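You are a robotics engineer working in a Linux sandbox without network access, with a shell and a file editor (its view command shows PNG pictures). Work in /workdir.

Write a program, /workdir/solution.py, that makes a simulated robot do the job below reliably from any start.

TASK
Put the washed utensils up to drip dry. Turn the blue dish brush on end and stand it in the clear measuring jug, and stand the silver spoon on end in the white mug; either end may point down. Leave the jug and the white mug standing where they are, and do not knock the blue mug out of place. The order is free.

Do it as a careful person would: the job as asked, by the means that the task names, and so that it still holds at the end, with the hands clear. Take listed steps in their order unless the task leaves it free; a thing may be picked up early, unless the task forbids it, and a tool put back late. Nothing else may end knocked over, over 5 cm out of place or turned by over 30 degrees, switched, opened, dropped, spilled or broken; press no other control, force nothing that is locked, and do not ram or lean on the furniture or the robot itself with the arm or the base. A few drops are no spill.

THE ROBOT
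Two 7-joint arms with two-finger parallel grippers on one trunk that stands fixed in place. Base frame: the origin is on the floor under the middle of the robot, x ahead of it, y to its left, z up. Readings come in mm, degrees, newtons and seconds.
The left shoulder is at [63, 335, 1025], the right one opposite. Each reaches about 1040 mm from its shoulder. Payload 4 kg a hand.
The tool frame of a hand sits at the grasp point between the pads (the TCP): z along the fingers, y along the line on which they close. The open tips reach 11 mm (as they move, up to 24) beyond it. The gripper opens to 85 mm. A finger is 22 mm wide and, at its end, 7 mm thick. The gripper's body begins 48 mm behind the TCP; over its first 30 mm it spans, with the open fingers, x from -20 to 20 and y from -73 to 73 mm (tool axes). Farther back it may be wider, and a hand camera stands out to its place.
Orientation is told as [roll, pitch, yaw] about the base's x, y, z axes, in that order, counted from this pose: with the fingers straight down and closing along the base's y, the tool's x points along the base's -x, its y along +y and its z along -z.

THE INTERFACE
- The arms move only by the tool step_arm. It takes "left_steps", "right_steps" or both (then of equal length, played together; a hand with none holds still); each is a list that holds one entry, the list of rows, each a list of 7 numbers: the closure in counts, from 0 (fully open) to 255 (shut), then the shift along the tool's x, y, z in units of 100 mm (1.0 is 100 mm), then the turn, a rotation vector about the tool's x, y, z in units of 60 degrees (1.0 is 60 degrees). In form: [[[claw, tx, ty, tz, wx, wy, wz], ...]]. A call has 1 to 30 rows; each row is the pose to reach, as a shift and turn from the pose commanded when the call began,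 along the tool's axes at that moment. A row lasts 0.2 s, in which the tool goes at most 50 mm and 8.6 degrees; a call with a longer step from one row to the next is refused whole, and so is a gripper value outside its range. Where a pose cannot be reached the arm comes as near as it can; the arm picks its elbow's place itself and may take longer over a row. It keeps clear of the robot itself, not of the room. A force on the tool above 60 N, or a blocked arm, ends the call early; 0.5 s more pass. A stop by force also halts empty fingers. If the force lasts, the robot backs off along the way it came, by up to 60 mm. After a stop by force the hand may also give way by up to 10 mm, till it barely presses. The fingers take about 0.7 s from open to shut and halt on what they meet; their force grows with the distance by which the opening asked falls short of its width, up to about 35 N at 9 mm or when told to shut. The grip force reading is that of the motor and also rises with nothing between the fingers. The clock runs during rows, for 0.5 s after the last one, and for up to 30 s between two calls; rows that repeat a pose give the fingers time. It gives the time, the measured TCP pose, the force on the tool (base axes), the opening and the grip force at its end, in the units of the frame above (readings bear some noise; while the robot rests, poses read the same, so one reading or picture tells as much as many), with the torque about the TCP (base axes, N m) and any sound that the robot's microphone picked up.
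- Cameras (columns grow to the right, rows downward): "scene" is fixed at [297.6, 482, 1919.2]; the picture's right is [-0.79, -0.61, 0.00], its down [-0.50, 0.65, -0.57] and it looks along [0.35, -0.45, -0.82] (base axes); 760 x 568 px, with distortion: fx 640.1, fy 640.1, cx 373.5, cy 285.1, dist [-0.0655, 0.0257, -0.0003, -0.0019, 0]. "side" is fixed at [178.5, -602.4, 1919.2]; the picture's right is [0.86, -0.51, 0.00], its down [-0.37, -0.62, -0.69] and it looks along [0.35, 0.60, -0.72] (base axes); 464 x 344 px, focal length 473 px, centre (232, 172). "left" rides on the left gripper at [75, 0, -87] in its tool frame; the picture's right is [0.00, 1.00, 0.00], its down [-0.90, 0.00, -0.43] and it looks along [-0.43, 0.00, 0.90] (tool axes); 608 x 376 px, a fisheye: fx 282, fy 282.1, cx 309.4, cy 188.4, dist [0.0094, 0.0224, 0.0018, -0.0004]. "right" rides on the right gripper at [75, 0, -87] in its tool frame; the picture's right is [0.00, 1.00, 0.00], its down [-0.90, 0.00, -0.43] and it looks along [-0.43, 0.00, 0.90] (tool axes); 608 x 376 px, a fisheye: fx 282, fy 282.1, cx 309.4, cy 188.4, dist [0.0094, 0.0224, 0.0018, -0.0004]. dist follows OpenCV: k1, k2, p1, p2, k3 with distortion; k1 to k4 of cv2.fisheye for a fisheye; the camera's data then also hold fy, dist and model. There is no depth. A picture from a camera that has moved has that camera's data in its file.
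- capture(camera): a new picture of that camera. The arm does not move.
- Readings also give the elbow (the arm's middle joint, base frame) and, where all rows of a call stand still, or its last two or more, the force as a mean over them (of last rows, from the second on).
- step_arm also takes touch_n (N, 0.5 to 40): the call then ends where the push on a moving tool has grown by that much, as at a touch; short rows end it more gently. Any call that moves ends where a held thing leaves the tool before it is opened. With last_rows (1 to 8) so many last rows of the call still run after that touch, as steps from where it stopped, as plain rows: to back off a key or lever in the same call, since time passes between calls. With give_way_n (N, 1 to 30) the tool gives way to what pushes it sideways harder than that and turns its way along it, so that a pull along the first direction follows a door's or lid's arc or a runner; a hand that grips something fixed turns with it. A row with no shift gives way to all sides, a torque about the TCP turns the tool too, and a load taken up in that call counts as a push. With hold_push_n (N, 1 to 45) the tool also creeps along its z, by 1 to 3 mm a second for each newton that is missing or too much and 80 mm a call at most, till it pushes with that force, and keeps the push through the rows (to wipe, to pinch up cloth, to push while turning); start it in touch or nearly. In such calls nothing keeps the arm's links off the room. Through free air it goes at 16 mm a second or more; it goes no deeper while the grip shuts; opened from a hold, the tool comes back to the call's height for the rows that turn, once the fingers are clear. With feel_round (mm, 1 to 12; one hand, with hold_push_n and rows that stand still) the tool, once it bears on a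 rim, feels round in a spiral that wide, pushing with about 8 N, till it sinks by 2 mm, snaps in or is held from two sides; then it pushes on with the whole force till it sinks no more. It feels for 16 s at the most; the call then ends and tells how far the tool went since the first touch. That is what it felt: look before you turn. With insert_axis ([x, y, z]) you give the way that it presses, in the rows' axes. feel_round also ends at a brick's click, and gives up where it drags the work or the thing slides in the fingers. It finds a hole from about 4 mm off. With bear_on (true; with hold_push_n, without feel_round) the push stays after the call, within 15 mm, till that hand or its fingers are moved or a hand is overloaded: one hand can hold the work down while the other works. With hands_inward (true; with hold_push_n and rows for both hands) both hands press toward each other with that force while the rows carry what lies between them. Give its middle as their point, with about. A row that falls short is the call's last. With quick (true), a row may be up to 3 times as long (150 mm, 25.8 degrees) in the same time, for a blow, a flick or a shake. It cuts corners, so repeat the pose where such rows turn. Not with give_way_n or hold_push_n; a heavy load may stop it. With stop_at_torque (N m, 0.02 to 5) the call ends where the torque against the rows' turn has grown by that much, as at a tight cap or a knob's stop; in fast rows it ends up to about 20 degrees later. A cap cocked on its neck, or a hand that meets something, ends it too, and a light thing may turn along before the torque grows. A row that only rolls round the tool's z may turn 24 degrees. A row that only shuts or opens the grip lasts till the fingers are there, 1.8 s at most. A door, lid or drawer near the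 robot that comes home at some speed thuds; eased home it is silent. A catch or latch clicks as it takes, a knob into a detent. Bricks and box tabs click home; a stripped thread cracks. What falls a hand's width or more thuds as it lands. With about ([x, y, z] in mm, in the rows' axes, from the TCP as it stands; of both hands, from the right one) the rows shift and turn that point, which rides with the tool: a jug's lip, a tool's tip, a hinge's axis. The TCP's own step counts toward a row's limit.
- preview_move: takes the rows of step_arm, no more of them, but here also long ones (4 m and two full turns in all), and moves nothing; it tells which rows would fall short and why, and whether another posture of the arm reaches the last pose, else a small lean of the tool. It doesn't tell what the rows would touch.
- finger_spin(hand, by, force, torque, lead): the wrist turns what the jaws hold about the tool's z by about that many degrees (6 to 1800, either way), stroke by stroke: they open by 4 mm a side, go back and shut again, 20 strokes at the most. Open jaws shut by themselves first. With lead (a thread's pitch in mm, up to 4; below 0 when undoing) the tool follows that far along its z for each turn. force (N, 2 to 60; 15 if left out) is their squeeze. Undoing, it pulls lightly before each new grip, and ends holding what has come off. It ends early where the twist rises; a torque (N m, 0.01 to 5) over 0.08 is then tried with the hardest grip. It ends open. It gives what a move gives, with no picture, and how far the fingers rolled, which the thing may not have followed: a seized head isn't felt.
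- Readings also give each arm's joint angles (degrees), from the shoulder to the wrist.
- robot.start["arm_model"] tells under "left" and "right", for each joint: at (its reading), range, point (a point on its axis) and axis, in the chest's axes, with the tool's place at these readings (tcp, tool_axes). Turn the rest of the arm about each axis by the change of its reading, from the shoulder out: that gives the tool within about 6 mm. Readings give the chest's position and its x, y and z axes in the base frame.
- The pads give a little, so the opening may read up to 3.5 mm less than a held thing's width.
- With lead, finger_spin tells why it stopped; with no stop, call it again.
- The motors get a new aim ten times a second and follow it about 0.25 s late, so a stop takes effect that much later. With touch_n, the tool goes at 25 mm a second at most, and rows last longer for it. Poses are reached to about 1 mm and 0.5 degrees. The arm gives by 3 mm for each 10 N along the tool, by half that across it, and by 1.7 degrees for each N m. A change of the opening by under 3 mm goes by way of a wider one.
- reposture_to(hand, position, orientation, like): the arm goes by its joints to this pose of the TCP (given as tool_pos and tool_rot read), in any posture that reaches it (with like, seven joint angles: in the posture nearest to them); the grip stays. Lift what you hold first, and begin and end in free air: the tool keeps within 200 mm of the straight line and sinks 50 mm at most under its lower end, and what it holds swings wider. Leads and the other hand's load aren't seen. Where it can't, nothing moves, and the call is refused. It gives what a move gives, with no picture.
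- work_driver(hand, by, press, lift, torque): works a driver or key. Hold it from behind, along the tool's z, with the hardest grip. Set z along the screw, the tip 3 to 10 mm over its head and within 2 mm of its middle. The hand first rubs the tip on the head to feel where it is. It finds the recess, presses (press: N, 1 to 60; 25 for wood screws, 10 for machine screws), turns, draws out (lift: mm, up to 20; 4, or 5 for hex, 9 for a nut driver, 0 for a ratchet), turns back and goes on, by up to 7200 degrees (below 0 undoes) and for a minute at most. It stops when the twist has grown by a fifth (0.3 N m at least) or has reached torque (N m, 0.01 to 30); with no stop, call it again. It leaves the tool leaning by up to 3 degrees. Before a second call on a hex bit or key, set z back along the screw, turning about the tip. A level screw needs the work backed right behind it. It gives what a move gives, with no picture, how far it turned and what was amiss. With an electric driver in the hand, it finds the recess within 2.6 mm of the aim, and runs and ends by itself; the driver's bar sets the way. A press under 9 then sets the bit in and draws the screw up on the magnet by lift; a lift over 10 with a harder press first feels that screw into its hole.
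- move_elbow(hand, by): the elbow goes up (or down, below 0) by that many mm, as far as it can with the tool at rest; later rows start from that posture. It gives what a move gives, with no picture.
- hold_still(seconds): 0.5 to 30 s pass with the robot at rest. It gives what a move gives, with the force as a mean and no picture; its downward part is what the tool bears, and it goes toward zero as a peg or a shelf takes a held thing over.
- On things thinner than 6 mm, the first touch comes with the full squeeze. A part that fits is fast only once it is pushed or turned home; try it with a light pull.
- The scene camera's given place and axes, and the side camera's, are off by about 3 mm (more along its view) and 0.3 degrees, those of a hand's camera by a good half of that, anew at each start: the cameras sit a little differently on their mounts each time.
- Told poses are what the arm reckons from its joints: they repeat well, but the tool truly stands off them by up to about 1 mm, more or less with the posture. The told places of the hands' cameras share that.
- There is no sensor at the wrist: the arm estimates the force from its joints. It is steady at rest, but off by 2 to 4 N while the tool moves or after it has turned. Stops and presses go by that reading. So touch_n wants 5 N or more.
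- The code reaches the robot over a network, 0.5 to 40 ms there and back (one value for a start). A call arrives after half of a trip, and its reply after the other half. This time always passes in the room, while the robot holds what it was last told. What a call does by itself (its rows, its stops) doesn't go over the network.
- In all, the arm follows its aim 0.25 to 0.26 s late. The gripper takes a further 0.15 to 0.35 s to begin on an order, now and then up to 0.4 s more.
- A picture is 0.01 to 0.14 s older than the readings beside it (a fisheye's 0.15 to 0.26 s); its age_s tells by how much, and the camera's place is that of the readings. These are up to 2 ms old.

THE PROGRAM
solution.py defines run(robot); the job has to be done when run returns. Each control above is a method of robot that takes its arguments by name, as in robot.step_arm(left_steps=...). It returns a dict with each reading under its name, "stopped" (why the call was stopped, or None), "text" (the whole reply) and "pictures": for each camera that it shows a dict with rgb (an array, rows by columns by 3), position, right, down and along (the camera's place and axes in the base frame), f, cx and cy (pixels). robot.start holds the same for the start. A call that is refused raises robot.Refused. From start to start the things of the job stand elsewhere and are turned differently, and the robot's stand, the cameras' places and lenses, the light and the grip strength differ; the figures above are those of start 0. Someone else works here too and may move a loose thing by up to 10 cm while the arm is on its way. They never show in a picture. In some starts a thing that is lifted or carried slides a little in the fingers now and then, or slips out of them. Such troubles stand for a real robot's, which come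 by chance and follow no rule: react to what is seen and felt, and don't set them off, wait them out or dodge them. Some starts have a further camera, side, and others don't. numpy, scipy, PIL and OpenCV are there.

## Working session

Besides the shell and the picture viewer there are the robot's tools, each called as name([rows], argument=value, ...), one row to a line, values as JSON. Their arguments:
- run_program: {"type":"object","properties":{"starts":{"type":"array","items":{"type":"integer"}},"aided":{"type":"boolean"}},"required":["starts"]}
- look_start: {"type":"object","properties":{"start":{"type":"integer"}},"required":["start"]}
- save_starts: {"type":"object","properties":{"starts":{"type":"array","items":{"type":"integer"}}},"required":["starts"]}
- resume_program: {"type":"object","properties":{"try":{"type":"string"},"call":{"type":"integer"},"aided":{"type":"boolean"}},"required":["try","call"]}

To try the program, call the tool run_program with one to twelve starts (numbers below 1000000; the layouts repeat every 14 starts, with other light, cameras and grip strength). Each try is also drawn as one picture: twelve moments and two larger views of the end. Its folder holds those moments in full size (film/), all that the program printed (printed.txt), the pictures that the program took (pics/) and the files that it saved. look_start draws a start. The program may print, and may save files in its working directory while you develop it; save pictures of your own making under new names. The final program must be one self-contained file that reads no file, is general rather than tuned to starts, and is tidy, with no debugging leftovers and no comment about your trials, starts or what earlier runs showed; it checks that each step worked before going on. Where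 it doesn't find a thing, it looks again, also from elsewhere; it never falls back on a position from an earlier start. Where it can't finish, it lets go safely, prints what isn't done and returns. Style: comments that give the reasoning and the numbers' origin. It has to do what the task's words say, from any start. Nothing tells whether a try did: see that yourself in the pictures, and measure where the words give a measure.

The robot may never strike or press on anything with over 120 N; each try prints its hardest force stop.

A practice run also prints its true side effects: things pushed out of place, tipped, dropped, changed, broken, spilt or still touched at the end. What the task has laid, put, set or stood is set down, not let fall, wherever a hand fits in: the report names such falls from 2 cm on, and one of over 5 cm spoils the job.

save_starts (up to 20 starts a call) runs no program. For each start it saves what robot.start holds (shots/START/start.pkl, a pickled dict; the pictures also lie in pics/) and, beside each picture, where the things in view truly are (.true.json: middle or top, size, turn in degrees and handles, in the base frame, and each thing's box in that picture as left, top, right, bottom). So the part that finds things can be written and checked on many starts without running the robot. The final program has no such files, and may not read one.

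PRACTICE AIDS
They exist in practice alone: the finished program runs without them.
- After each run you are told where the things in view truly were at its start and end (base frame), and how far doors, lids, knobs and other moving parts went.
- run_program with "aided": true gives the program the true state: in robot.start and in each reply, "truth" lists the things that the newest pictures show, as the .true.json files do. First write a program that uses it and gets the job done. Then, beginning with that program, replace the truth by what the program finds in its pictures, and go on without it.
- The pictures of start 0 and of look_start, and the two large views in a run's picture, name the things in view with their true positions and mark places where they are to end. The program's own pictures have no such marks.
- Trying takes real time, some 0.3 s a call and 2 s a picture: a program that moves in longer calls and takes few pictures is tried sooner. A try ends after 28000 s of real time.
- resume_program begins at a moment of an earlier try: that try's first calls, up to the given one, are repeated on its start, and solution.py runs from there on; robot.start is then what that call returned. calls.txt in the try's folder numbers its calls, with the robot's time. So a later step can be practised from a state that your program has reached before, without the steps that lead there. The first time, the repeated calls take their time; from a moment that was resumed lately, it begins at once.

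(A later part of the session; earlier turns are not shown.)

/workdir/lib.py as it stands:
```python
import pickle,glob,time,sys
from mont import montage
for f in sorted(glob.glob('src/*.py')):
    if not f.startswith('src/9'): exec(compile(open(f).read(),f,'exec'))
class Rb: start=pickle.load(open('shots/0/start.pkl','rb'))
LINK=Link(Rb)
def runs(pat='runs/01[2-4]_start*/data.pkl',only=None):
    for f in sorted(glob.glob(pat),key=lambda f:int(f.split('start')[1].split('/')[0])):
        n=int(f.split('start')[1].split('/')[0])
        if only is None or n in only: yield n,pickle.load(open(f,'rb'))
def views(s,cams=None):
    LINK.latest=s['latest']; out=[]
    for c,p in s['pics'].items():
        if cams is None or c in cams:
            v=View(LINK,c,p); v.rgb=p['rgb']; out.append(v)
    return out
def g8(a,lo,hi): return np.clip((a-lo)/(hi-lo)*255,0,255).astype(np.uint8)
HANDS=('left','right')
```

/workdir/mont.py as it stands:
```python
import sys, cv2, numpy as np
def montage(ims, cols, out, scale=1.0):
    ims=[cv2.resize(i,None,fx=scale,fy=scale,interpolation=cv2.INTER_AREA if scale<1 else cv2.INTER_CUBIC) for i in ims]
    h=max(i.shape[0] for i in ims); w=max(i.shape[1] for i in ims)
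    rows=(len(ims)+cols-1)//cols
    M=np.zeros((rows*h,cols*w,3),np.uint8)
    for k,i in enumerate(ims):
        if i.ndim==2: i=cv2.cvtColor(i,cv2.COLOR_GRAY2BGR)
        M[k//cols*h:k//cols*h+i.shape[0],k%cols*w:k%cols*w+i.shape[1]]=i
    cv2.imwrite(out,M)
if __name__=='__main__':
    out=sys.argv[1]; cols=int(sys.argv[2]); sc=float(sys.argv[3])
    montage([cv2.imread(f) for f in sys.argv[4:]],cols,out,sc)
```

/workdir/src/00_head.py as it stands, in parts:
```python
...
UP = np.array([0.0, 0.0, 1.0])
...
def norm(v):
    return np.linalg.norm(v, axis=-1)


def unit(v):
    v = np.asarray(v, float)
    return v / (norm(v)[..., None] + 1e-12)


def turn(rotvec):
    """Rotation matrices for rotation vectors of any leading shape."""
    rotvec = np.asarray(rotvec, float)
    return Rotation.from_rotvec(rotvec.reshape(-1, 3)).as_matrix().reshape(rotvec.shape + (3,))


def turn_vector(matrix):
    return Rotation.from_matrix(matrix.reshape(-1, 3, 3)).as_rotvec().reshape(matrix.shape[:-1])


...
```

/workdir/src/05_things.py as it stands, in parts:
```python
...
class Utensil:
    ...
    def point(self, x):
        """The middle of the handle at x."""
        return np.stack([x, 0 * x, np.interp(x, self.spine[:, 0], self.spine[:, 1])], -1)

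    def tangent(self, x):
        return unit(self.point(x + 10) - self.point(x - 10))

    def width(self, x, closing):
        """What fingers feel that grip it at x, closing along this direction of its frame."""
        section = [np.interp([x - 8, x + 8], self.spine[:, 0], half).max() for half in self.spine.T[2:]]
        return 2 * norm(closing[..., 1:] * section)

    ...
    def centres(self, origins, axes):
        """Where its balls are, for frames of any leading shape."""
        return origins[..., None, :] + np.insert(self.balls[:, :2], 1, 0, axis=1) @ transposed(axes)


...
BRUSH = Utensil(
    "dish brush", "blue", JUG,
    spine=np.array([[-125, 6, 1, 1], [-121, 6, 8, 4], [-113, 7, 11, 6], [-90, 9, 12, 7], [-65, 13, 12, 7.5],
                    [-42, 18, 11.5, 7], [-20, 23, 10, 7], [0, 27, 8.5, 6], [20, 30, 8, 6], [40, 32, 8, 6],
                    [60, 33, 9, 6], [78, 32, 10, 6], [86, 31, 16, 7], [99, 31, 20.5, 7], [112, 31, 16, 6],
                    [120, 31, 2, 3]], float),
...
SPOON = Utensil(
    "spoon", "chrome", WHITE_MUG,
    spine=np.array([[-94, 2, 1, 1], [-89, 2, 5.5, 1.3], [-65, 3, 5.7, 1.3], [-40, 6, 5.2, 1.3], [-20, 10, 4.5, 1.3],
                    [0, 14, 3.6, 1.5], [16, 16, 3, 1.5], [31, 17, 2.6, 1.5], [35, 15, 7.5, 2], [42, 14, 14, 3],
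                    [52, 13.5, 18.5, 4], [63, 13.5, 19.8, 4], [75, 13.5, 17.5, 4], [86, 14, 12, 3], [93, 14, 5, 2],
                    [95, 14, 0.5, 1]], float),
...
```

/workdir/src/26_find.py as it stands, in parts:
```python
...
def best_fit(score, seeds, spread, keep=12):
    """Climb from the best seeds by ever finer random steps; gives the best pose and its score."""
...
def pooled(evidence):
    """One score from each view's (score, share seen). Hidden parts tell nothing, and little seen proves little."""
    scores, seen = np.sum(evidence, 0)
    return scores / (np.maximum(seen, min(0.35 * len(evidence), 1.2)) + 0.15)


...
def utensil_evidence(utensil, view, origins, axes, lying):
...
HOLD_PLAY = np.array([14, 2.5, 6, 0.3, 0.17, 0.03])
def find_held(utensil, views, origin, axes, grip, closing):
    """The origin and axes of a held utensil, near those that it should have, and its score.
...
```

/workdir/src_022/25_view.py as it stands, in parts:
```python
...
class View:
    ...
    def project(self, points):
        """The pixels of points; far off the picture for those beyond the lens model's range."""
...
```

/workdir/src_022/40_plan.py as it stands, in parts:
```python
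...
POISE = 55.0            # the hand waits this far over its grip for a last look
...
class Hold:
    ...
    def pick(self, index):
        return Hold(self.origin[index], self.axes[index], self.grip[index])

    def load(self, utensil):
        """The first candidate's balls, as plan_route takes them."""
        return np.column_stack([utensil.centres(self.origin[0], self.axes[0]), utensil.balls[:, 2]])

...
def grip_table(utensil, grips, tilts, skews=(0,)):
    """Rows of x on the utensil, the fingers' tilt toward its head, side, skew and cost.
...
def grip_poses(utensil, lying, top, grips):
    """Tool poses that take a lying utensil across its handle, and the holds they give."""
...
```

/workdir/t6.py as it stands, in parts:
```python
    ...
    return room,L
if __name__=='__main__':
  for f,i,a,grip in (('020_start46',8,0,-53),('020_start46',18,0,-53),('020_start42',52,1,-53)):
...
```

run_program(starts=[61,62,63,64,66,68,69,67], aided=true)

```text
start 61: the program ran to its end; ended at 345 s after 179 calls; force stops 0; side effects: none; picture: runs/023_start61/film.png
truly, at the start (base frame, mm): dish brush middle [646.0, -9.0, 930.0], turned 91.0 degrees; measuring jug middle [805.0, -11.0, 982.0], turned 75.0 degrees; spoon middle [539.0, -107.0, 919.0], turned 77.0 degrees; mug middle [520.0, 81.0, 957.0], turned 160.0 degrees; mug middle [562.0, 345.0, 957.0], turned 4.0 degrees
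truly, at the end (base frame, mm): dish brush middle [838.0, -38.0, 1035.0], turned 158.0 degrees; measuring jug middle [805.0, -11.0, 982.0], turned 75.0 degrees; spoon middle [576.0, 77.0, 1005.0], turned -179.0 degrees; mug middle [520.0, 81.0, 957.0], turned 160.0 degrees; mug middle [562.0, 345.0, 957.0], turned 4.0 degrees
truly, parts that move: kettle lid turns from 0 (shut) to 82 (open) degrees: -0 at the start, -0 to -0 on the way, -0 at the end; kettle switch turns from 0 (shut) to 14 (open) degrees: 0 at the start, 0 to 0 on the way, 0 at the end; top sink unit drawer slides from 0 (shut) to 475 (open) mm: 0 at the start, 0 to 0 on the way, 0 at the end; second sink unit drawer slides from 0 (shut) to 475 (open) mm: 0 at the start, 0 to 0 on the way, 0 at the end; tap spout turns from 0 (shut) to 60 (open) degrees: 0 at the start, 0 to 0 on the way, 0 at the end
   #4d 0.90e3 #4s 0.54e3 top915 #6d 0.66e3 WAY 3.2r x-53 t22 s-1 #7d 0.62e3 touch-15 STOP stopped in row 3 (right hand): the held thing left the tool; t104
Setback: the dish brush slipped out of the fingers
   #9d 0.62e5 WAY 3.8r x-53 t22 s-1 #10d 0.57e6 touch-20 top910.0 w24.8 STOP stopped in row 8 (right hand): the held thing left the tool; t145
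Setback: the dish brush slipped out of the fingers
   #12d 0.62e4 WAY 4.7r x-70 t12 s-1 #13d 0.68e4 touch-21 top909.8 w24.8 #14held4 0.65e3 d4/8 sl-0 touch-17 #17std 0.77 t234
   #19s 0.40e10 WAY 3.0r x-26 t22 s1 #20s 0.39e1 touch-20 top909.8 w10.0 #21held1 0.68e1 d1/3 sl-0 touch-16 #24sts 0.49 t329
Done: the dish brush is standing in the measuring jug.
Done: the spoon is standing in the white mug.
   #26std 0.77

start 62: the program ran to its end; ended at 525 s after 283 calls; force stops 0; side effects: none; picture: runs/023_start62/film.png
truly, at the start (base frame, mm): dish brush middle [680.0, -39.0, 930.0], turned -90.0 degrees; measuring jug middle [861.0, -175.0, 982.0], turned -106.0 degrees; spoon middle [528.0, -68.0, 919.0], turned 111.0 degrees; mug middle [546.0, 128.0, 957.0], turned 168.0 degrees; mug middle [581.0, 265.0, 957.0], turned -46.0 degrees
truly, at the end (base frame, mm): dish brush middle [899.0, -144.0, 1034.0], turned -165.0 degrees; measuring jug middle [861.0, -175.0, 982.0], turned -106.0 degrees; spoon middle [590.0, 129.0, 993.0], turned -165.0 degrees; mug middle [546.0, 128.0, 957.0], turned 168.0 degrees; mug middle [581.0, 265.0, 957.0], turned -46.0 degrees
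truly, parts that move: kettle lid turns from 0 (shut) to 82 (open) degrees: -0 at the start, -0 to -0 on the way, -0 at the end; kettle switch turns from 0 (shut) to 14 (open) degrees: 0 at the start, 0 to 0 on the way, 0 at the end; tap spout turns from 0 (shut) to 60 (open) degrees: 0 at the start, 0 to 0 on the way, 0 at the end; top sink unit drawer slides from 0 (shut) to 475 (open) mm: 0 at the start, 0 to 0 on the way, 0 at the end; second sink unit drawer slides from 0 (shut) to 475 (open) mm: 0 at the start, 0 to 0 on the way, 0 at the end
   #4d 0.84e6 #4s 0.51e3 top915 #6d 0.63e6 WAY 7.7l x40 t30 s1 RELAY k0 #7d 0.63e5 touch-14 top909.3 w17.2 STOP stopped in row 7 (left hand): the held thing left the tool;  STOP the arm fell short t104
Setback: the dish brush slipped out of the fingers
   #9d 0.75e5 WAY 7.1r x40 t0 s-1 RELAY k0 #10d 0.66e3 touch-20 top910.3 w16.4 free1 t161
   #12d 0.70e3 WAY 3.2r x-53 t12 s-1 #13d 0.62e1 touch-20 top910.3 w24.8 #14held4 0.66e1 d5/8 sl-0 touch-14 #17std 0.75 t257
   #19s 0.45e4 WAY 3.0r x-26 t22 s1 #20s 0.36e1 touch-20 top910.1 w3.6 STOP stopped in row 1 (right hand): the held thing left the tool; t306
Setback: the spoon slipped out of the fingers
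   #22s 0.45e3 WAY 4.0r x-26 t22 s1 #23s 0.47e1 touch-21 top910.2 w10.0 #24held1 0.61e9 d22/94 sl-0 touch-106 #25held1 0.72e6 d5/6 sl0 touch-103 #26held1 0.71e6 d2/3 sl0 touch-103 #27held1 0.71e5 d2/10 sl-0 touch-102 free-1 t420
Setback: the spoon would not go into the white mug
   #29s 0.35e3 WAY 4.8r x-38 t22 s1 #30s 0.28e2 touch-20 top909.9 w10.8 #31held1 0.65e1 d6/17 sl-0 touch-15 #34sts 0.54 t509
Done: the dish brush is standing in the measuring jug.
Done: the spoon is standing in the white mug.
   #36std 0.78

start 63: the program ran to its end; ended at 405 s after 201 calls; force stops 0; side effects: none; picture: runs/023_start63/film.png
truly, at the start (base frame, mm): dish brush middle [641.0, -120.0, 930.0], turned -90.0 degrees; measuring jug middle [983.0, -173.0, 982.0], turned -72.0 degrees; spoon middle [516.0, -198.0, 919.0], turned 85.0 degrees; mug middle [558.0, 133.0, 957.0], turned 27.0 degrees; mug middle [580.0, 257.0, 957.0], turned -9.0 degrees
truly, at the end (base frame, mm): dish brush middle [1016.0, -154.0, 1034.0], turned -173.0 degrees; measuring jug middle [984.0, -173.0, 982.0], turned -72.0 degrees; spoon middle [569.0, 124.0, 993.0], turned 173.0 degrees; mug middle [558.0, 133.0, 957.0], turned 27.0 degrees; mug middle [580.0, 257.0, 957.0], turned -9.0 degrees
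truly, parts that move: kettle lid turns from 0 (shut) to 82 (open) degrees: -0 at the start, -0 to -0 on the way, -0 at the end; kettle switch turns from 0 (shut) to 14 (open) degrees: 0 at the start, 0 to 0 on the way, 0 at the end; tap spout turns from 0 (shut) to 60 (open) degrees: 0 at the start, 0 to 0 on the way, 0 at the end; top sink unit drawer slides from 0 (shut) to 475 (open) mm: 0 at the start, 0 to 0 on the way, 0 at the end; second sink unit drawer slides from 0 (shut) to 475 (open) mm: 0 at the start, 0 to 0 on the way, 0 at the end
   #4d 0.83e4 #4s 0.43e3 top912 #6d 0.72e3 WAY 7.4r x-70 t2 s-1 #7d 0.80e5 t95
Setback: the dish brush is no longer where it was
   #9d 0.71e4 WAY 12.2r x15 t-15 s-1 RELAY k0 #10d 0.73e4 touch-18 top909.7 w18.7 touch-14 t153
   #12d 0.71e3 WAY 7.5r x-70 t2 s-1 #13d 0.82e4 touch-20 top909.8 w24.9 #14held4 0.61e1 d3/6 sl-0 touch-16 #17std 0.85 t247
   #19s 0.46e1 WAY 3.0r x-26 t12 s1 #20s 0.43e1 touch-20 t296
Setback: the spoon slipped out of the fingers
   #22s 0.47e2 WAY 4.0r x-26 t12 s1 #23s 0.42e1 touch-20 top909.8 w9.9 #24held1 0.74e2 d1/4 sl0 touch-19 #27sts 0.43 t391
Done: the dish brush is standing in the measuring jug.
Done: the spoon is standing in the white mug.
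   #29std 0.85

start 64: the program ran to its end; ended at 268 s after 134 calls; force stops 0; side effects: none; picture: runs/023_start64/film.png
truly, at the start (base frame, mm): dish brush middle [754.0, -107.0, 930.0], turned -13.0 degrees; measuring jug middle [835.0, 29.0, 982.0], turned 180.0 degrees; spoon middle [534.0, -125.0, 919.0], turned -124.0 degrees; mug middle [517.0, 179.0, 957.0], turned -72.0 degrees; mug middle [567.0, 360.0, 957.0], turned 4.0 degrees
truly, at the end (base frame, mm): dish brush middle [867.0, 62.0, 1034.0], turned -114.0 degrees; measuring jug middle [835.0, 29.0, 982.0], turned 180.0 degrees; spoon middle [534.0, 211.0, 993.0], turned -146.0 degrees; mug middle [517.0, 179.0, 957.0], turned -72.0 degrees; mug middle [567.0, 360.0, 957.0], turned 4.0 degrees
truly, parts that move: kettle lid turns from 0 (shut) to 82 (open) degrees: -0 at the start, -0 to -0 on the way, -0 at the end; kettle switch turns from 0 (shut) to 14 (open) degrees: 0 at the start, 0 to 0 on the way, 0 at the end; top sink unit drawer slides from 0 (shut) to 475 (open) mm: 0 at the start, 0 to 0 on the way, 0 at the end; second sink unit drawer slides from 0 (shut) to 475 (open) mm: 0 at the start, 0 to 0 on the way, 0 at the end
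   #4d 0.85e4 #4s 0.43e8 top912 #6d 0.72e4 WAY 4.5r x-53 t12 s-1 #7d 0.70e6 touch-17 top909.6 w24.8 #8held4 0.68e4 d6/7 sl0 touch-18 #11std 0.74 t154
   #13s 0.44e3 WAY 3.5l x-26 t22 s1 #14s 0.46e3 touch-20 top910.2 w10.5 #15held1 0.75e3 d3/2 sl0 touch-19 #18sts 0.52 t249
Done: the dish brush is standing in the measuring jug.
Done: the spoon is standing in the white mug.
   #20std 0.74

start 66: the program ran to its end; ended at 290 s after 139 calls; force stops 0; side effects: none; picture: runs/023_start66/film.png
truly, at the start (base frame, mm): dish brush middle [612.0, -20.0, 930.0], turned -90.0 degrees; measuring jug middle [957.0, -76.0, 982.0], turned 148.0 degrees; spoon middle [519.0, -42.0, 919.0], turned 113.0 degrees; mug middle [541.0, 220.0, 957.0], turned 18.0 degrees; mug middle [535.0, 389.0, 957.0], turned -167.0 degrees
truly, at the end (base frame, mm): dish brush middle [1004.0, -72.0, 1034.0], turned -166.0 degrees; measuring jug middle [957.0, -75.0, 982.0], turned 148.0 degrees; spoon middle [551.0, 219.0, 993.0], turned -178.0 degrees; mug middle [541.0, 220.0, 957.0], turned 18.0 degrees; mug middle [535.0, 389.0, 957.0], turned -167.0 degrees
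truly, parts that move: kettle lid turns from 0 (shut) to 82 (open) degrees: -0 at the start, -0 to -0 on the way, -0 at the end; kettle switch turns from 0 (shut) to 14 (open) degrees: 0 at the start, 0 to 0 on the way, 0 at the end; tap spout turns from 0 (shut) to 60 (open) degrees: 0 at the start, 0 to 0 on the way, 0 at the end; top sink unit drawer slides from 0 (shut) to 475 (open) mm: 0 at the start, 0 to 0 on the way, 0 at the end; second sink unit drawer slides from 0 (shut) to 475 (open) mm: 0 at the start, 0 to 0 on the way, 0 at the end; tap lever turns from 0 (shut) to 40 (open) degrees: -0 at the start, -0 to -0 on the way, -0 at the end
   #5 vessel err measuring jug [-5.  4.]
   #4d 0.67e5 #4s 0.46e3 top912 #6d 0.62e7 WAY 11.4r x-70 t2 s-1 #7d 0.77e7 touch-17 top910.1 w25.0 #8held4 0.60e5 d10/3 sl0 touch-20 #11std 0.83 t168
   #13s 0.39e2 WAY 2.9r x-26 t12 s1 #14s 0.27e3 touch-20 top910.1 w10.1 #15held1 0.69e2 d1/3 sl-0 touch-19 #18sts 0.58 t264
Done: the dish brush is standing in the measuring jug.
Done: the spoon is standing in the white mug.
   #20std 0.83

start 68: the program ran to its end; ended at 294 s after 148 calls; force stops 0; side effects: none; picture: runs/023_start68/film.png
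truly, at the start (base frame, mm): dish brush middle [686.0, -133.0, 931.0], turned 112.0 degrees; measuring jug middle [891.0, -164.0, 982.0], turned -17.0 degrees; spoon middle [535.0, -92.0, 919.0], turned -108.0 degrees; mug middle [543.0, 110.0, 957.0], turned -60.0 degrees; mug middle [618.0, 315.0, 957.0], turned 150.0 degrees
truly, at the end (base frame, mm): dish brush middle [909.0, -180.0, 1034.0], turned 152.0 degrees; measuring jug middle [891.0, -163.0, 982.0], turned -17.0 degrees; spoon middle [550.0, 147.0, 993.0], turned -124.0 degrees; mug middle [543.0, 110.0, 957.0], turned -60.0 degrees; mug middle [618.0, 315.0, 957.0], turned 150.0 degrees
truly, parts that move: kettle lid turns from 0 (shut) to 82 (open) degrees: -0 at the start, -0 to -0 on the way, -0 at the end; kettle switch turns from 0 (shut) to 14 (open) degrees: 0 at the start, 0 to 0 on the way, 0 at the end; tap spout turns from 0 (shut) to 60 (open) degrees: 0 at the start, 0 to 0 on the way, 0 at the end; top sink unit drawer slides from 0 (shut) to 475 (open) mm: 0 at the start, 0 to 0 on the way, 0 at the end; second sink unit drawer slides from 0 (shut) to 475 (open) mm: 0 at the start, 0 to 0 on the way, 0 at the end; tap lever turns from 0 (shut) to 40 (open) degrees: -0 at the start, -0 to -0 on the way, -0 at the end
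   #4d 0.82e2 #4s 0.50e3 top912 #6d 0.52e3 WAY 4.5r x-53 t12 s-1 #7d 0.50e3 touch-19 top912.5 w24.3 #8held4 0.66e6 d9/6 sl-0 touch-18 #11std 0.80 t157
   #13s 0.39e4 WAY 3.0l x-26 t12 s1 #14s 0.42e7 t184
Setback: the spoon is no longer where it was
   #16s 0.45e5 WAY 3.2l x-26 t22 s1 #17s 0.43e1 touch-18 top910.3 w9.5 #18held1 0.70e5 d5/17 sl-0 touch-15 #21sts 0.53 t281
Done: the dish brush is standing in the measuring jug.
Done: the spoon is standing in the white mug.
   #23std 0.83

start 69: the program ran to its end; ended at 320 s after 162 calls; force stops 0; side effects: none; picture: runs/023_start69/film.png
truly, at the start (base frame, mm): dish brush middle [680.0, 22.0, 930.0], turned -90.0 degrees; measuring jug middle [932.0, -105.0, 982.0], turned -154.0 degrees; spoon middle [544.0, -34.0, 919.0], turned 69.0 degrees; mug middle [581.0, 186.0, 957.0], turned -175.0 degrees; mug middle [627.0, 393.0, 957.0], turned -70.0 degrees
truly, at the end (base frame, mm): dish brush middle [982.0, -79.0, 1031.0], turned -169.0 degrees; measuring jug middle [932.0, -105.0, 982.0], turned -154.0 degrees; spoon middle [626.0, 188.0, 993.0], turned 174.0 degrees; mug middle [581.0, 186.0, 957.0], turned -175.0 degrees; mug middle [627.0, 393.0, 957.0], turned -70.0 degrees
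truly, parts that move: kettle lid turns from 0 (shut) to 82 (open) degrees: -0 at the start, -0 to -0 on the way, -0 at the end; kettle switch turns from 0 (shut) to 14 (open) degrees: 0 at the start, 0 to 0 on the way, 0 at the end; tap spout turns from 0 (shut) to 60 (open) degrees: 0 at the start, 0 to 0 on the way, 0 at the end; top sink unit drawer slides from 0 (shut) to 475 (open) mm: 0 at the start, 0 to 0 on the way, 0 at the end; second sink unit drawer slides from 0 (shut) to 475 (open) mm: 0 at the start, 0 to 0 on the way, 0 at the end; tap lever turns from 0 (shut) to 40 (open) degrees: -0 at the start, -0 to -0 on the way, -0 at the end
   #5 vessel err measuring jug [-6.  3.]
   #4d 0.87e5 #4s 0.58e0 top915 #6d 0.62e7 WAY 10.2l x40 t30 s1 RELAY k0 #7d 0.57e4 touch-15 top909.8 w16.8 free-1 t118
   #9d 0.64e3 WAY 5.4r x-53 t12 s-1 #10d 0.55e3 touch-18 top908.3 w24.8 #11held4 0.58e1 d6/12 sl0 touch-19 #14std 0.67 t212
   #16s 0.44e1 WAY 2.9r x-26 t22 s1 #17s 0.36e3 touch-21 top908.6 w10.0 #18held1 0.71e5 d2/5 sl-0 touch-15 #21sts 0.46 t302
Done: the dish brush is standing in the measuring jug.
Done: the spoon is standing in the white mug.
   #23std 0.60

start 67: the program ran to its end; ended at 275 s after 135 calls; force stops 0; side effects: none; picture: runs/023_start67/film.png
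truly, at the start (base frame, mm): dish brush middle [680.0, -28.0, 930.0], turned -90.0 degrees; measuring jug middle [793.0, -76.0, 982.0], turned 96.0 degrees; spoon middle [609.0, -129.0, 919.0], turned -83.0 degrees; mug middle [537.0, 153.0, 957.0], turned -72.0 degrees; mug middle [614.0, 313.0, 957.0], turned 130.0 degrees
truly, at the end (base frame, mm): dish brush middle [832.0, -100.0, 1034.0], turned 159.0 degrees; measuring jug middle [794.0, -76.0, 982.0], turned 96.0 degrees; spoon middle [565.0, 190.0, 1007.0], turned -147.0 degrees; mug middle [537.0, 153.0, 957.0], turned -72.0 degrees; mug middle [614.0, 313.0, 957.0], turned 130.0 degrees
truly, parts that move: kettle lid turns from 0 (shut) to 82 (open) degrees: -0 at the start, -0 to -0 on the way, -0 at the end; kettle switch turns from 0 (shut) to 14 (open) degrees: 0 at the start, 0 to 0 on the way, 0 at the end; tap spout turns from 0 (shut) to 60 (open) degrees: 0 at the start, 0 to 0 on the way, 0 at the end; top sink unit drawer slides from 0 (shut) to 475 (open) mm: 0 at the start, 0 to 0 on the way, 0 at the end; second sink unit drawer slides from 0 (shut) to 475 (open) mm: 0 at the start, 0 to 0 on the way, 0 at the end
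   #4d 0.86e2 #4s 0.49e1 top912 #6d 0.63e2 WAY 3.1l x-53 t22 s-1 #7d 0.44e11 touch-18 top910.3 w24.8 #8held4 0.52e3 d10/6 sl0 touch-17 #11std 0.77 t163
   #13s 0.40e3 WAY 3.9l x-26 t30 s1 #14s 0.42e3 touch-20 top910.2 w10.0 #15held1 0.72e4 d5/4 sl-0 touch-20 #18sts 0.55 t256
Done: the dish brush is standing in the measuring jug.
Done: the spoon is standing in the white mug.
   #20std 0.76
```

```bash
cd /workdir && cat > e33.py <<'EOF'
from lib import *
d=pickle.load(open('runs/023_start62/data.pkl','rb')); ims=[]
for i in (24,25,27):
    s=d[i]; t=s['truth']['spoon']; print(i,s['tag'],{k:t[k] for k in t if k not in('box','name')},s['latest']['right_gripper_width'],s['latest']['right_tool_pos'],s['latest']['right_tool_rot'],s['vessels']['white mug'])
    V=views(s)
    for v in V[:3]:
        im=np.ascontiguousarray(v.rgb[...,::-1]); m=v.project(np.array([[565.,124,1060]]))[0].astype(int)
        r=(130 if v.fisheye else 65); im=cv2.copyMakeBorder(im,*[400]*4,0); m=m+400
        ims.append(cv2.resize(im[m[1]-r:m[1]+r,m[0]-r:m[0]+r],(330,330)))
montage(ims,3,'v/a.png')
EOF
python3 e33.py; cat e22.py
```

```text
24 line_up {'centre': [561.0, 122.0, 1126.0], 'size': [189.0, 39.0, 18.0], 'yaw': -124.0, 'tilt': 101, 'foot_top_z': [1030.0, 1221.0], 'handles': [[564.0, 126.0, 1151.0]]} 2.8 [544.2, 133.6, 1160.3] [-0.1, -70.3, -17.3] [562.61299247 127.66861605   2.93215314]
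25 line_up {'centre': [572.0, 126.0, 1122.0], 'size': [189.0, 39.0, 18.0], 'yaw': -21.0, 'tilt': 89, 'foot_top_z': [1025.0, 1218.0], 'handles': [[564.0, 128.0, 1147.0]]} 2.8 [544.5, 134.7, 1151.8] [58.2, -77.9, -75.9] [562.61299247 127.66861605   2.93215314]
27 line_up {'centre': [566.0, 127.0, 1123.0], 'size': [189.0, 39.0, 18.0], 'yaw': -21.0, 'tilt': 89, 'foot_top_z': [1027.0, 1219.0], 'handles': [[558.0, 130.0, 1148.0]]} 2.8 [539.7, 135.6, 1154.5] [53.1, -77.1, -71.1] [562.61299247 127.66861605   2.93215314]
# regression of held fits on logged line_up snapshots
from lib import *
from t6 import build
for f in sys.argv[1:]:
  d=pickle.load(open('runs/%s/data.pkl'%f,'rb')); take=None
  for i,s in enumerate(d):
    if s['tag']=='take': take=i
    if s['tag']!='line_up': continue
    V=views(s); arm=[a for a in LINK.arms if a.name==V[0].camera][0]; place,rot=arm.pose
    u=min((BRUSH,SPOON),key=lambda u:norm(np.array(s['truth'][u.name]['centre'])-place)); t=s['truth'][u.name]
    L=s['lying'][u.name]; LINK.latest=d[take]['latest']; p0,r0=arm.pose; LINK.latest=s['latest']
    G=grip_table(u,u.grips,u.tilts); P,R,H=grip_poses(u,L,910,G); k=np.argmin(norm(P+POISE*UP-p0)+300*norm(turn_vector(R@r0.T))); h=H.pick([k])
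    ex=place+rot@h.origin[0],rot@h.axes[0],h.grip[0],arm.opening*rot[:,1]; out=''
    for W in ([V[:1],V] if u is SPOON else [V]):
        o,A,sc=find_held(u,W,*ex); out+=' | %.2f e%.0f d%.0f/%.0f'%(sc,norm(o+A[:,2]*t['size'][2]/2-t['centre']),norm(o-ex[0]),np.degrees(norm(turn_vector(ex[1].T@A))))
    print(f,i,u.name,'w%.1f'%arm.opening,G[k,[0,3]],out,flush=True)
```

View /workdir/v/a.png

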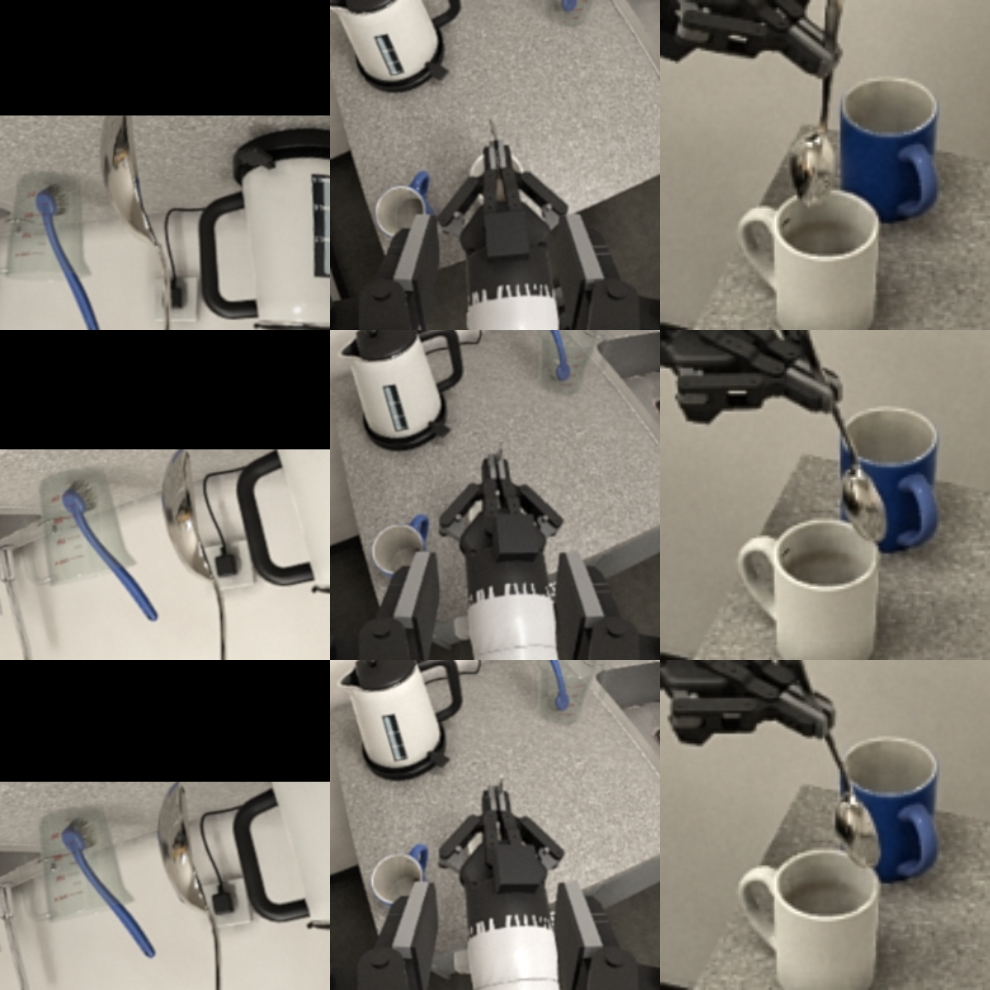

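```bash
cd /workdir && cat > e34.py <<'EOF'
# collect held snapshots -> v/held.pkl
from lib import *
out=[]
for f in sorted(glob.glob('runs/02[0-9]_start*/data.pkl')):
  d=pickle.load(open(f,'rb')); take=None
  for i,s in enumerate(d):
    if s['tag']=='take': take=i
    if s['tag']!='line_up' or not s['truth']: continue
    LINK.latest=s['latest']; arm=[a for a in LINK.arms if a.name==list(s['pics'])[0]][0]; place,rot=arm.pose
    u=min((BRUSH,SPOON),key=lambda u:norm(np.array(s['truth'][u.name]['centre'])-place))
    L=s['lying'][u.name]; LINK.latest=d[take]['latest']; p0,r0=arm.pose; LINK.latest=s['latest']
    G=grip_table(u,u.grips,u.tilts); P,R,H=grip_poses(u,L,910,G); k=np.argmin(norm(P+POISE*UP-p0)+300*norm(turn_vector(R@r0.T))); h=H.pick([k])
    out.append((f[5:-9]+':%d'%i,u.name,s,(place+rot@h.origin[0],rot@h.axes[0],h.grip[0],arm.opening*rot[:,1])))
pickle.dump(out,open('v/held.pkl','wb')); print(len(out),sum(o[1]=='spoon' for o in out))
d=pickle.load(open('runs/023_start62/data.pkl','rb'))
for u in (BRUSH,SPOON):
  for f in ('023_start62','023_start63','023_start64','023_start67'):
    t=pickle.load(open('runs/%s/data.pkl'%f,'rb'))[0]['truth'][u.name]; print(u.name,((np.array(t['handles'][0])-t['centre'])@turn(UP*np.radians(t['yaw']))).round(1),t['size'],t['centre'][2])
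EOF
python3 e34.py
```

```text
64 32
dish brush [-65.  -1.  -7.] [250.0, 50.0, 39.0] 930.0
dish brush [-65.  -1.  -7.] [250.0, 50.0, 39.0] 930.0
dish brush [-64.5  -0.5  -7. ] [250.0, 50.0, 39.0] 930.0
dish brush [-65.  -1.  -7.] [250.0, 50.0, 39.0] 930.0
spoon [-26.6   0.6  -1. ] [189.0, 39.0, 18.0] 919.0
spoon [-26.1  -0.3  -1. ] [189.0, 39.0, 18.0] 919.0
spoon [-26.6   0.1  -1. ] [189.0, 39.0, 18.0] 919.0
spoon [-26.3  -0.8  -1. ] [189.0, 39.0, 18.0] 919.0
```

```bash
cd /workdir && cat > e35.py <<'EOF'
from lib import *
import os
def find_held2(utensil, views, origin, axes, grip, closing, mode=0):
    pivot, along = origin + axes @ utensil.point(grip), axes @ utensil.tangent(grip)
    across = unit(closing - along * (closing @ along))
    jaws = np.column_stack([along, across, np.cross(along, across)])
    def frames(changes):
        turned = jaws @ Rotation.from_euler("xyz", changes[..., 3:]).as_matrix() @ jaws.T
        return pivot + changes[..., :3] @ jaws.T + turned @ (origin - pivot), turned @ axes
    def evidence(view, origins, turned):
        shifts = np.array([0.0] if view is views[0] else [-2.,0,2] if view.fisheye else [-5,-2.5,0,2.5,5])
        aside = unit(np.cross(turned[..., 0], origins - view.eye))
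        tries = np.array([utensil_evidence(utensil, view, origins + shift * aside, turned, False) for shift in shifts])
        return tries[tries[:, 0].sum(-1).argmax(0), :, np.arange(len(origins))].swapaxes(0, 1)
    def score(changes, views):
        origins, turned = frames(changes)
        surprise = np.minimum((changes / HOLD_PLAY) ** 2, [np.inf, np.inf, np.inf, 6, np.inf, np.inf]).sum(-1)
        surprise += ((utensil.width(grip, unit(closing) @ turned) - norm(closing)) / 1.5) ** 2
        parts = pooled([evidence(view, origins, turned) for view in views])
        return (parts.min(-1) + parts.mean(-1)) / 2 - 0.012 * surprise
    rng=np.random.default_rng(0)
    seeds = rng.normal(size=(6000, 6)) * HOLD_PLAY * [1, 0.5, 0.6, 0.5, 1, 0.5]
    seeds[::2, 3] = np.linspace(-np.pi, np.pi, 3000)
    steps=HOLD_PLAY * [0.3, 0.6, 0.4, 0.5, 0.25, 0.6]
    if mode==0:
        seeds=seeds[np.argsort(-score(seeds,views[:1]))[:1500]]
        change, value = best_fit(lambda c:score(c,views), seeds, steps, keep=12)
    else: change, value = best_fit(lambda c:score(c,views), seeds, steps, keep=20)
    return *frames(change), value
def err(u,t,o,A):
    c,h=np.array(t['centre']),np.array(t['handles'][0]); hx=np.array([-26.3,0,8] if u is SPOON else [-65,0,12.5]); k=(70/26.3 if u is SPOON else 100/65)
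    c2,h2=o+A[:,2]*t['size'][2]/2,o+A@hx
    e=(c2+(c2-h2)*k)-(c+(c-h)*k); return '%2.0f/%3.0f'%(norm(e[:2]),e[2])
if __name__=='__main__':
  D=[x for x in pickle.load(open('v/held.pkl','rb')) if x[1][0]==sys.argv[2]][int(sys.argv[1])::2]
  for name,un,s,ex in D:
    u=SPOON if un=='spoon' else BRUSH; V=views(s); t=s['truth'][un]; out='%-15s w%4.1f nom %s'%(name,norm(ex[3]),err(u,t,*ex[:2]))
    for f in ([lambda:find_held(u,V[:1],*ex)] if u is SPOON else [])+[lambda:find_held(u,V,*ex),lambda:find_held2(u,V,*ex),lambda:find_held2(u,V,*ex,1)]:
        t0=time.time(); o,A,sc=f(); out+=' | %.2f %s %.1fs'%(sc,err(u,t,o,A),time.time()-t0)
    print(out,flush=True)
EOF
export OMP_NUM_THREADS=1; (python3 e35.py 0 s > v/o1 2>&1 & python3 e35.py 1 s > v/o2 2>&1; wait); cat v/o1 v/o2 | sort
```

```text
020_start42:21  w 9.5 nom  7/ -3 | 0.75  6/  0 0.2s | 0.59  3/ -0 0.9s | 0.60  1/  1 1.4s | 0.60  1/  1 2.8s
020_start44:20  w 9.9 nom 14/  0 | 0.74  2/ -1 0.2s | 0.46  0/  1 0.8s | 0.50  2/ -0 1.4s | 0.50  2/ -0 2.7s
020_start45:14  w 9.9 nom  5/ -2 | 0.66  4/ -2 0.2s | 0.46  5/ -2 0.9s | 0.48 10/ -1 1.4s | 0.48  3/ -1 2.8s
020_start46:22  w 2.8 nom 15/ -2 | 0.55 23/  6 0.2s | 0.43  8/  7 0.9s | 0.46  4/  6 1.4s | 0.46  4/  5 2.7s
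020_start47:20  w10.0 nom  4/ -2 | 0.71  2/ -0 0.2s | 0.50  2/  1 0.8s | 0.53  3/  2 1.4s | 0.53  3/  2 3.4s
020_start48:17  w 9.9 nom  2/  0 | 0.66  6/  0 0.2s | 0.44  4/  0 0.8s | 0.46  6/  0 1.4s | 0.46  5/  0 3.4s
020_start49:14  w 9.9 nom  3/  0 | 0.66  3/  0 0.3s | 0.44  9/  2 0.9s | 0.48  4/ -0 1.6s | 0.48  4/ -0 3.4s
021_start43:14  w 9.9 nom  1/  1 | 0.73  4/  3 0.3s | 0.45  4/  3 1.0s | 0.49  3/  5 1.7s | 0.49  3/  4 3.6s
021_start50:17  w 9.9 nom  1/  0 | 0.77  2/  3 0.3s | 0.60  4/  4 1.2s | 0.60  4/  4 1.7s | 0.60  3/  5 3.3s
021_start51:17  w 9.5 nom  5/ -0 | 0.71  1/ -1 0.3s | 0.41  4/ -1 1.1s | 0.43  2/ -1 1.8s | 0.43  2/ -1 3.5s
021_start52:14  w 9.9 nom  2/ -3 | 0.70  1/ -3 0.3s | 0.54  2/  1 1.1s | 0.56  3/ -2 1.7s | 0.56  3/ -2 3.4s
021_start54:17  w 9.5 nom  2/ -1 | 0.70  2/  3 0.3s | 0.49  2/  3 1.1s | 0.49  5/  1 1.7s | 0.49  5/  1 3.4s
021_start55:20  w10.0 nom  4/  1 | 0.68  4/  4 0.3s | 0.37  3/ 11 1.1s | 0.45  4/  4 1.8s | 0.45  4/  4 3.5s
022_start53:23  w 9.7 nom  7/ -5 | 0.72  3/  2 0.3s | 0.68  3/  3 1.1s | 0.67  3/  2 1.7s | 0.67  5/  3 3.3s
022_start56:20  w 9.6 nom  2/ -4 | 0.76  3/  1 0.3s | 0.62  6/ -1 1.0s | 0.64  4/  0 1.7s | 0.64  4/  1 3.6s
022_start57:17  w 9.5 nom  4/ -3 | 0.73  3/ -2 0.3s | 0.45  4/ -1 1.0s | 0.50  1/ -1 1.7s | 0.50  2/ -1 3.7s
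022_start58:20  w10.1 nom  2/  2 | 0.71  7/ -1 0.3s | 0.54  3/  1 1.1s | 0.56  8/  0 1.6s | 0.56  8/  0 3.4s
022_start59:17  w10.0 nom  4/ -2 | 0.66 22/ -0 0.3s | 0.50  2/ -0 1.1s | 0.51  2/ -0 1.7s | 0.51  2/ -0 3.5s
022_start60:26  w10.1 nom  1/ -1 | 0.72  4/  1 0.3s | 0.60  8/ -1 1.0s | 0.64  7/ -0 1.7s | 0.64  7/ -0 3.3s
022_start65:21  w 9.2 nom 14/-11 | 0.70  7/ -5 0.3s | 0.45  3/ -5 1.0s | 0.45  3/ -4 1.8s | 0.45  3/ -4 3.4s
023_start61:21  w10.0 nom  2/-11 | 0.67  3/  1 0.3s | 0.46 30/ -0 1.1s | 0.52 29/ -1 1.8s | 0.52 27/ -2 3.4s
023_start62:24  w 2.8 nom 19/ -2 | 0.61 17/  6 0.3s | 0.53  1/  4 1.1s | 0.55  4/ -0 1.7s | 0.55  4/ -0 3.3s
023_start62:25  w 2.8 nom 17/  2 | 0.65 28/ -1 0.3s | 0.47  2/  2 0.9s | 0.49  5/  1 1.8s | 0.49  5/  1 3.4s
023_start62:26  w 2.8 nom 17/  0 | 0.63 36/ -1 0.3s | 0.50  3/ -0 0.9s | 0.49  3/ -3 1.9s | 0.50  4/ -1 3.4s
023_start62:27  w 2.8 nom 20/  3 | 0.65 25/  4 0.3s | 0.49  4/  0 1.0s | 0.50  2/  3 1.6s | 0.49  3/  1 3.4s
023_start62:31  w10.4 nom  8/  2 | 0.65  2/  1 0.3s | 0.47  1/  1 1.0s | 0.50  0/  2 1.6s | 0.50  0/  2 3.3s
023_start63:24  w 9.9 nom  3/  2 | 0.74  3/  3 0.3s | 0.51  0/  4 1.0s | 0.53  0/  3 1.6s | 0.53  1/  3 3.3s
023_start64:15  w10.5 nom  3/  1 | 0.75  6/ -0 0.3s | 0.73  3/  2 1.0s | 0.74  5/  3 1.6s | 0.74  5/  3 3.3s
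023_start66:15  w10.1 nom  1/  1 | 0.69  2/  1 0.3s | 0.56  1/ -2 1.2s | 0.56  1/ -2 1.7s | 0.56  2/ -2 3.1s
023_start67:15  w10.0 nom  3/ -3 | 0.72  9/  2 0.3s | 0.62  4/ -2 1.1s | 0.65  4/ -2 1.7s | 0.65  4/ -2 3.2s
023_start68:18  w 9.5 nom  5/ -2 | 0.70  2/ -2 0.3s | 0.55  3/  1 1.0s | 0.56  3/  1 1.6s | 0.56  4/  1 3.2s
023_start69:18  w10.0 nom  4/ -4 | 0.71  4/ -6 0.3s | 0.41  3/ -5 1.0s | 0.42  4/ -5 1.6s | 0.42  4/ -5 3.2s
```

```bash
cd /workdir && cat > e36.py <<'EOF'
from e35 import *
D={x[0]:x for x in pickle.load(open('v/held.pkl','rb'))}; ims=[]
for n in sys.argv[1:]:
    name,un,s,ex=D[n]; u=SPOON; V=views(s); fits=[find_held(u,V[:1],*ex),find_held(u,V,*ex)]
    for v in V:
        print(n,v.camera,[np.round(utensil_evidence(u,v,o[None],A[None],False),2).ravel().tolist() for o,A,_ in fits])
        m=v.project(ex[0][None])[0].astype(int); r=(150 if v is V[0] else 110 if v.fisheye else 60); k=360/(2*r)
        im=cv2.copyMakeBorder(np.ascontiguousarray(v.rgb[...,::-1]),*[400]*4,0); im=cv2.resize(im[m[1]+400-r:m[1]+400+r,m[0]+400-r:m[0]+400+r],(360,360))
        for (o,A,_),col in zip(fits,((0,255,0),(0,0,255))):
            for q in v.project(u.centres(o,A)): cv2.circle(im,tuple(int(x) for x in (q-m+r+.5)*k),3,col,1)
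        ims.append(im)
montage(ims,4,'v/a.png')
EOF
python3 e36.py 023_start61:21 022_start59:17
```

```text
023_start61:21 right [[0.64, 0.61, 0.7, 0.79], [0.55, 0.34, 0.8, 0.5]]
023_start61:21 left [[0.27, 0.0, 0.39, 0.0], [0.2, 0.0, 0.35, 0.0]]
023_start61:21 scene [[0.0, 0.18, 0.62, 1.0], [0.19, 0.41, 0.56, 1.0]]
023_start61:21 side [[0.29, 0.19, 0.58, 1.0], [0.39, 0.55, 0.58, 1.0]]
022_start59:17 right [[0.64, 0.71, 0.76, 0.85], [0.61, 0.52, 0.67, 0.71]]
022_start59:17 left [[0.31, -0.03, 0.59, 0.11], [0.4, 0.0, 0.55, 0.04]]
022_start59:17 scene [[0.17, 0.32, 0.36, 1.0], [0.17, 0.44, 0.25, 1.0]]
022_start59:17 side [[-0.01, 0.26, 0.58, 1.0], [0.1, 0.4, 0.52, 1.0]]
```

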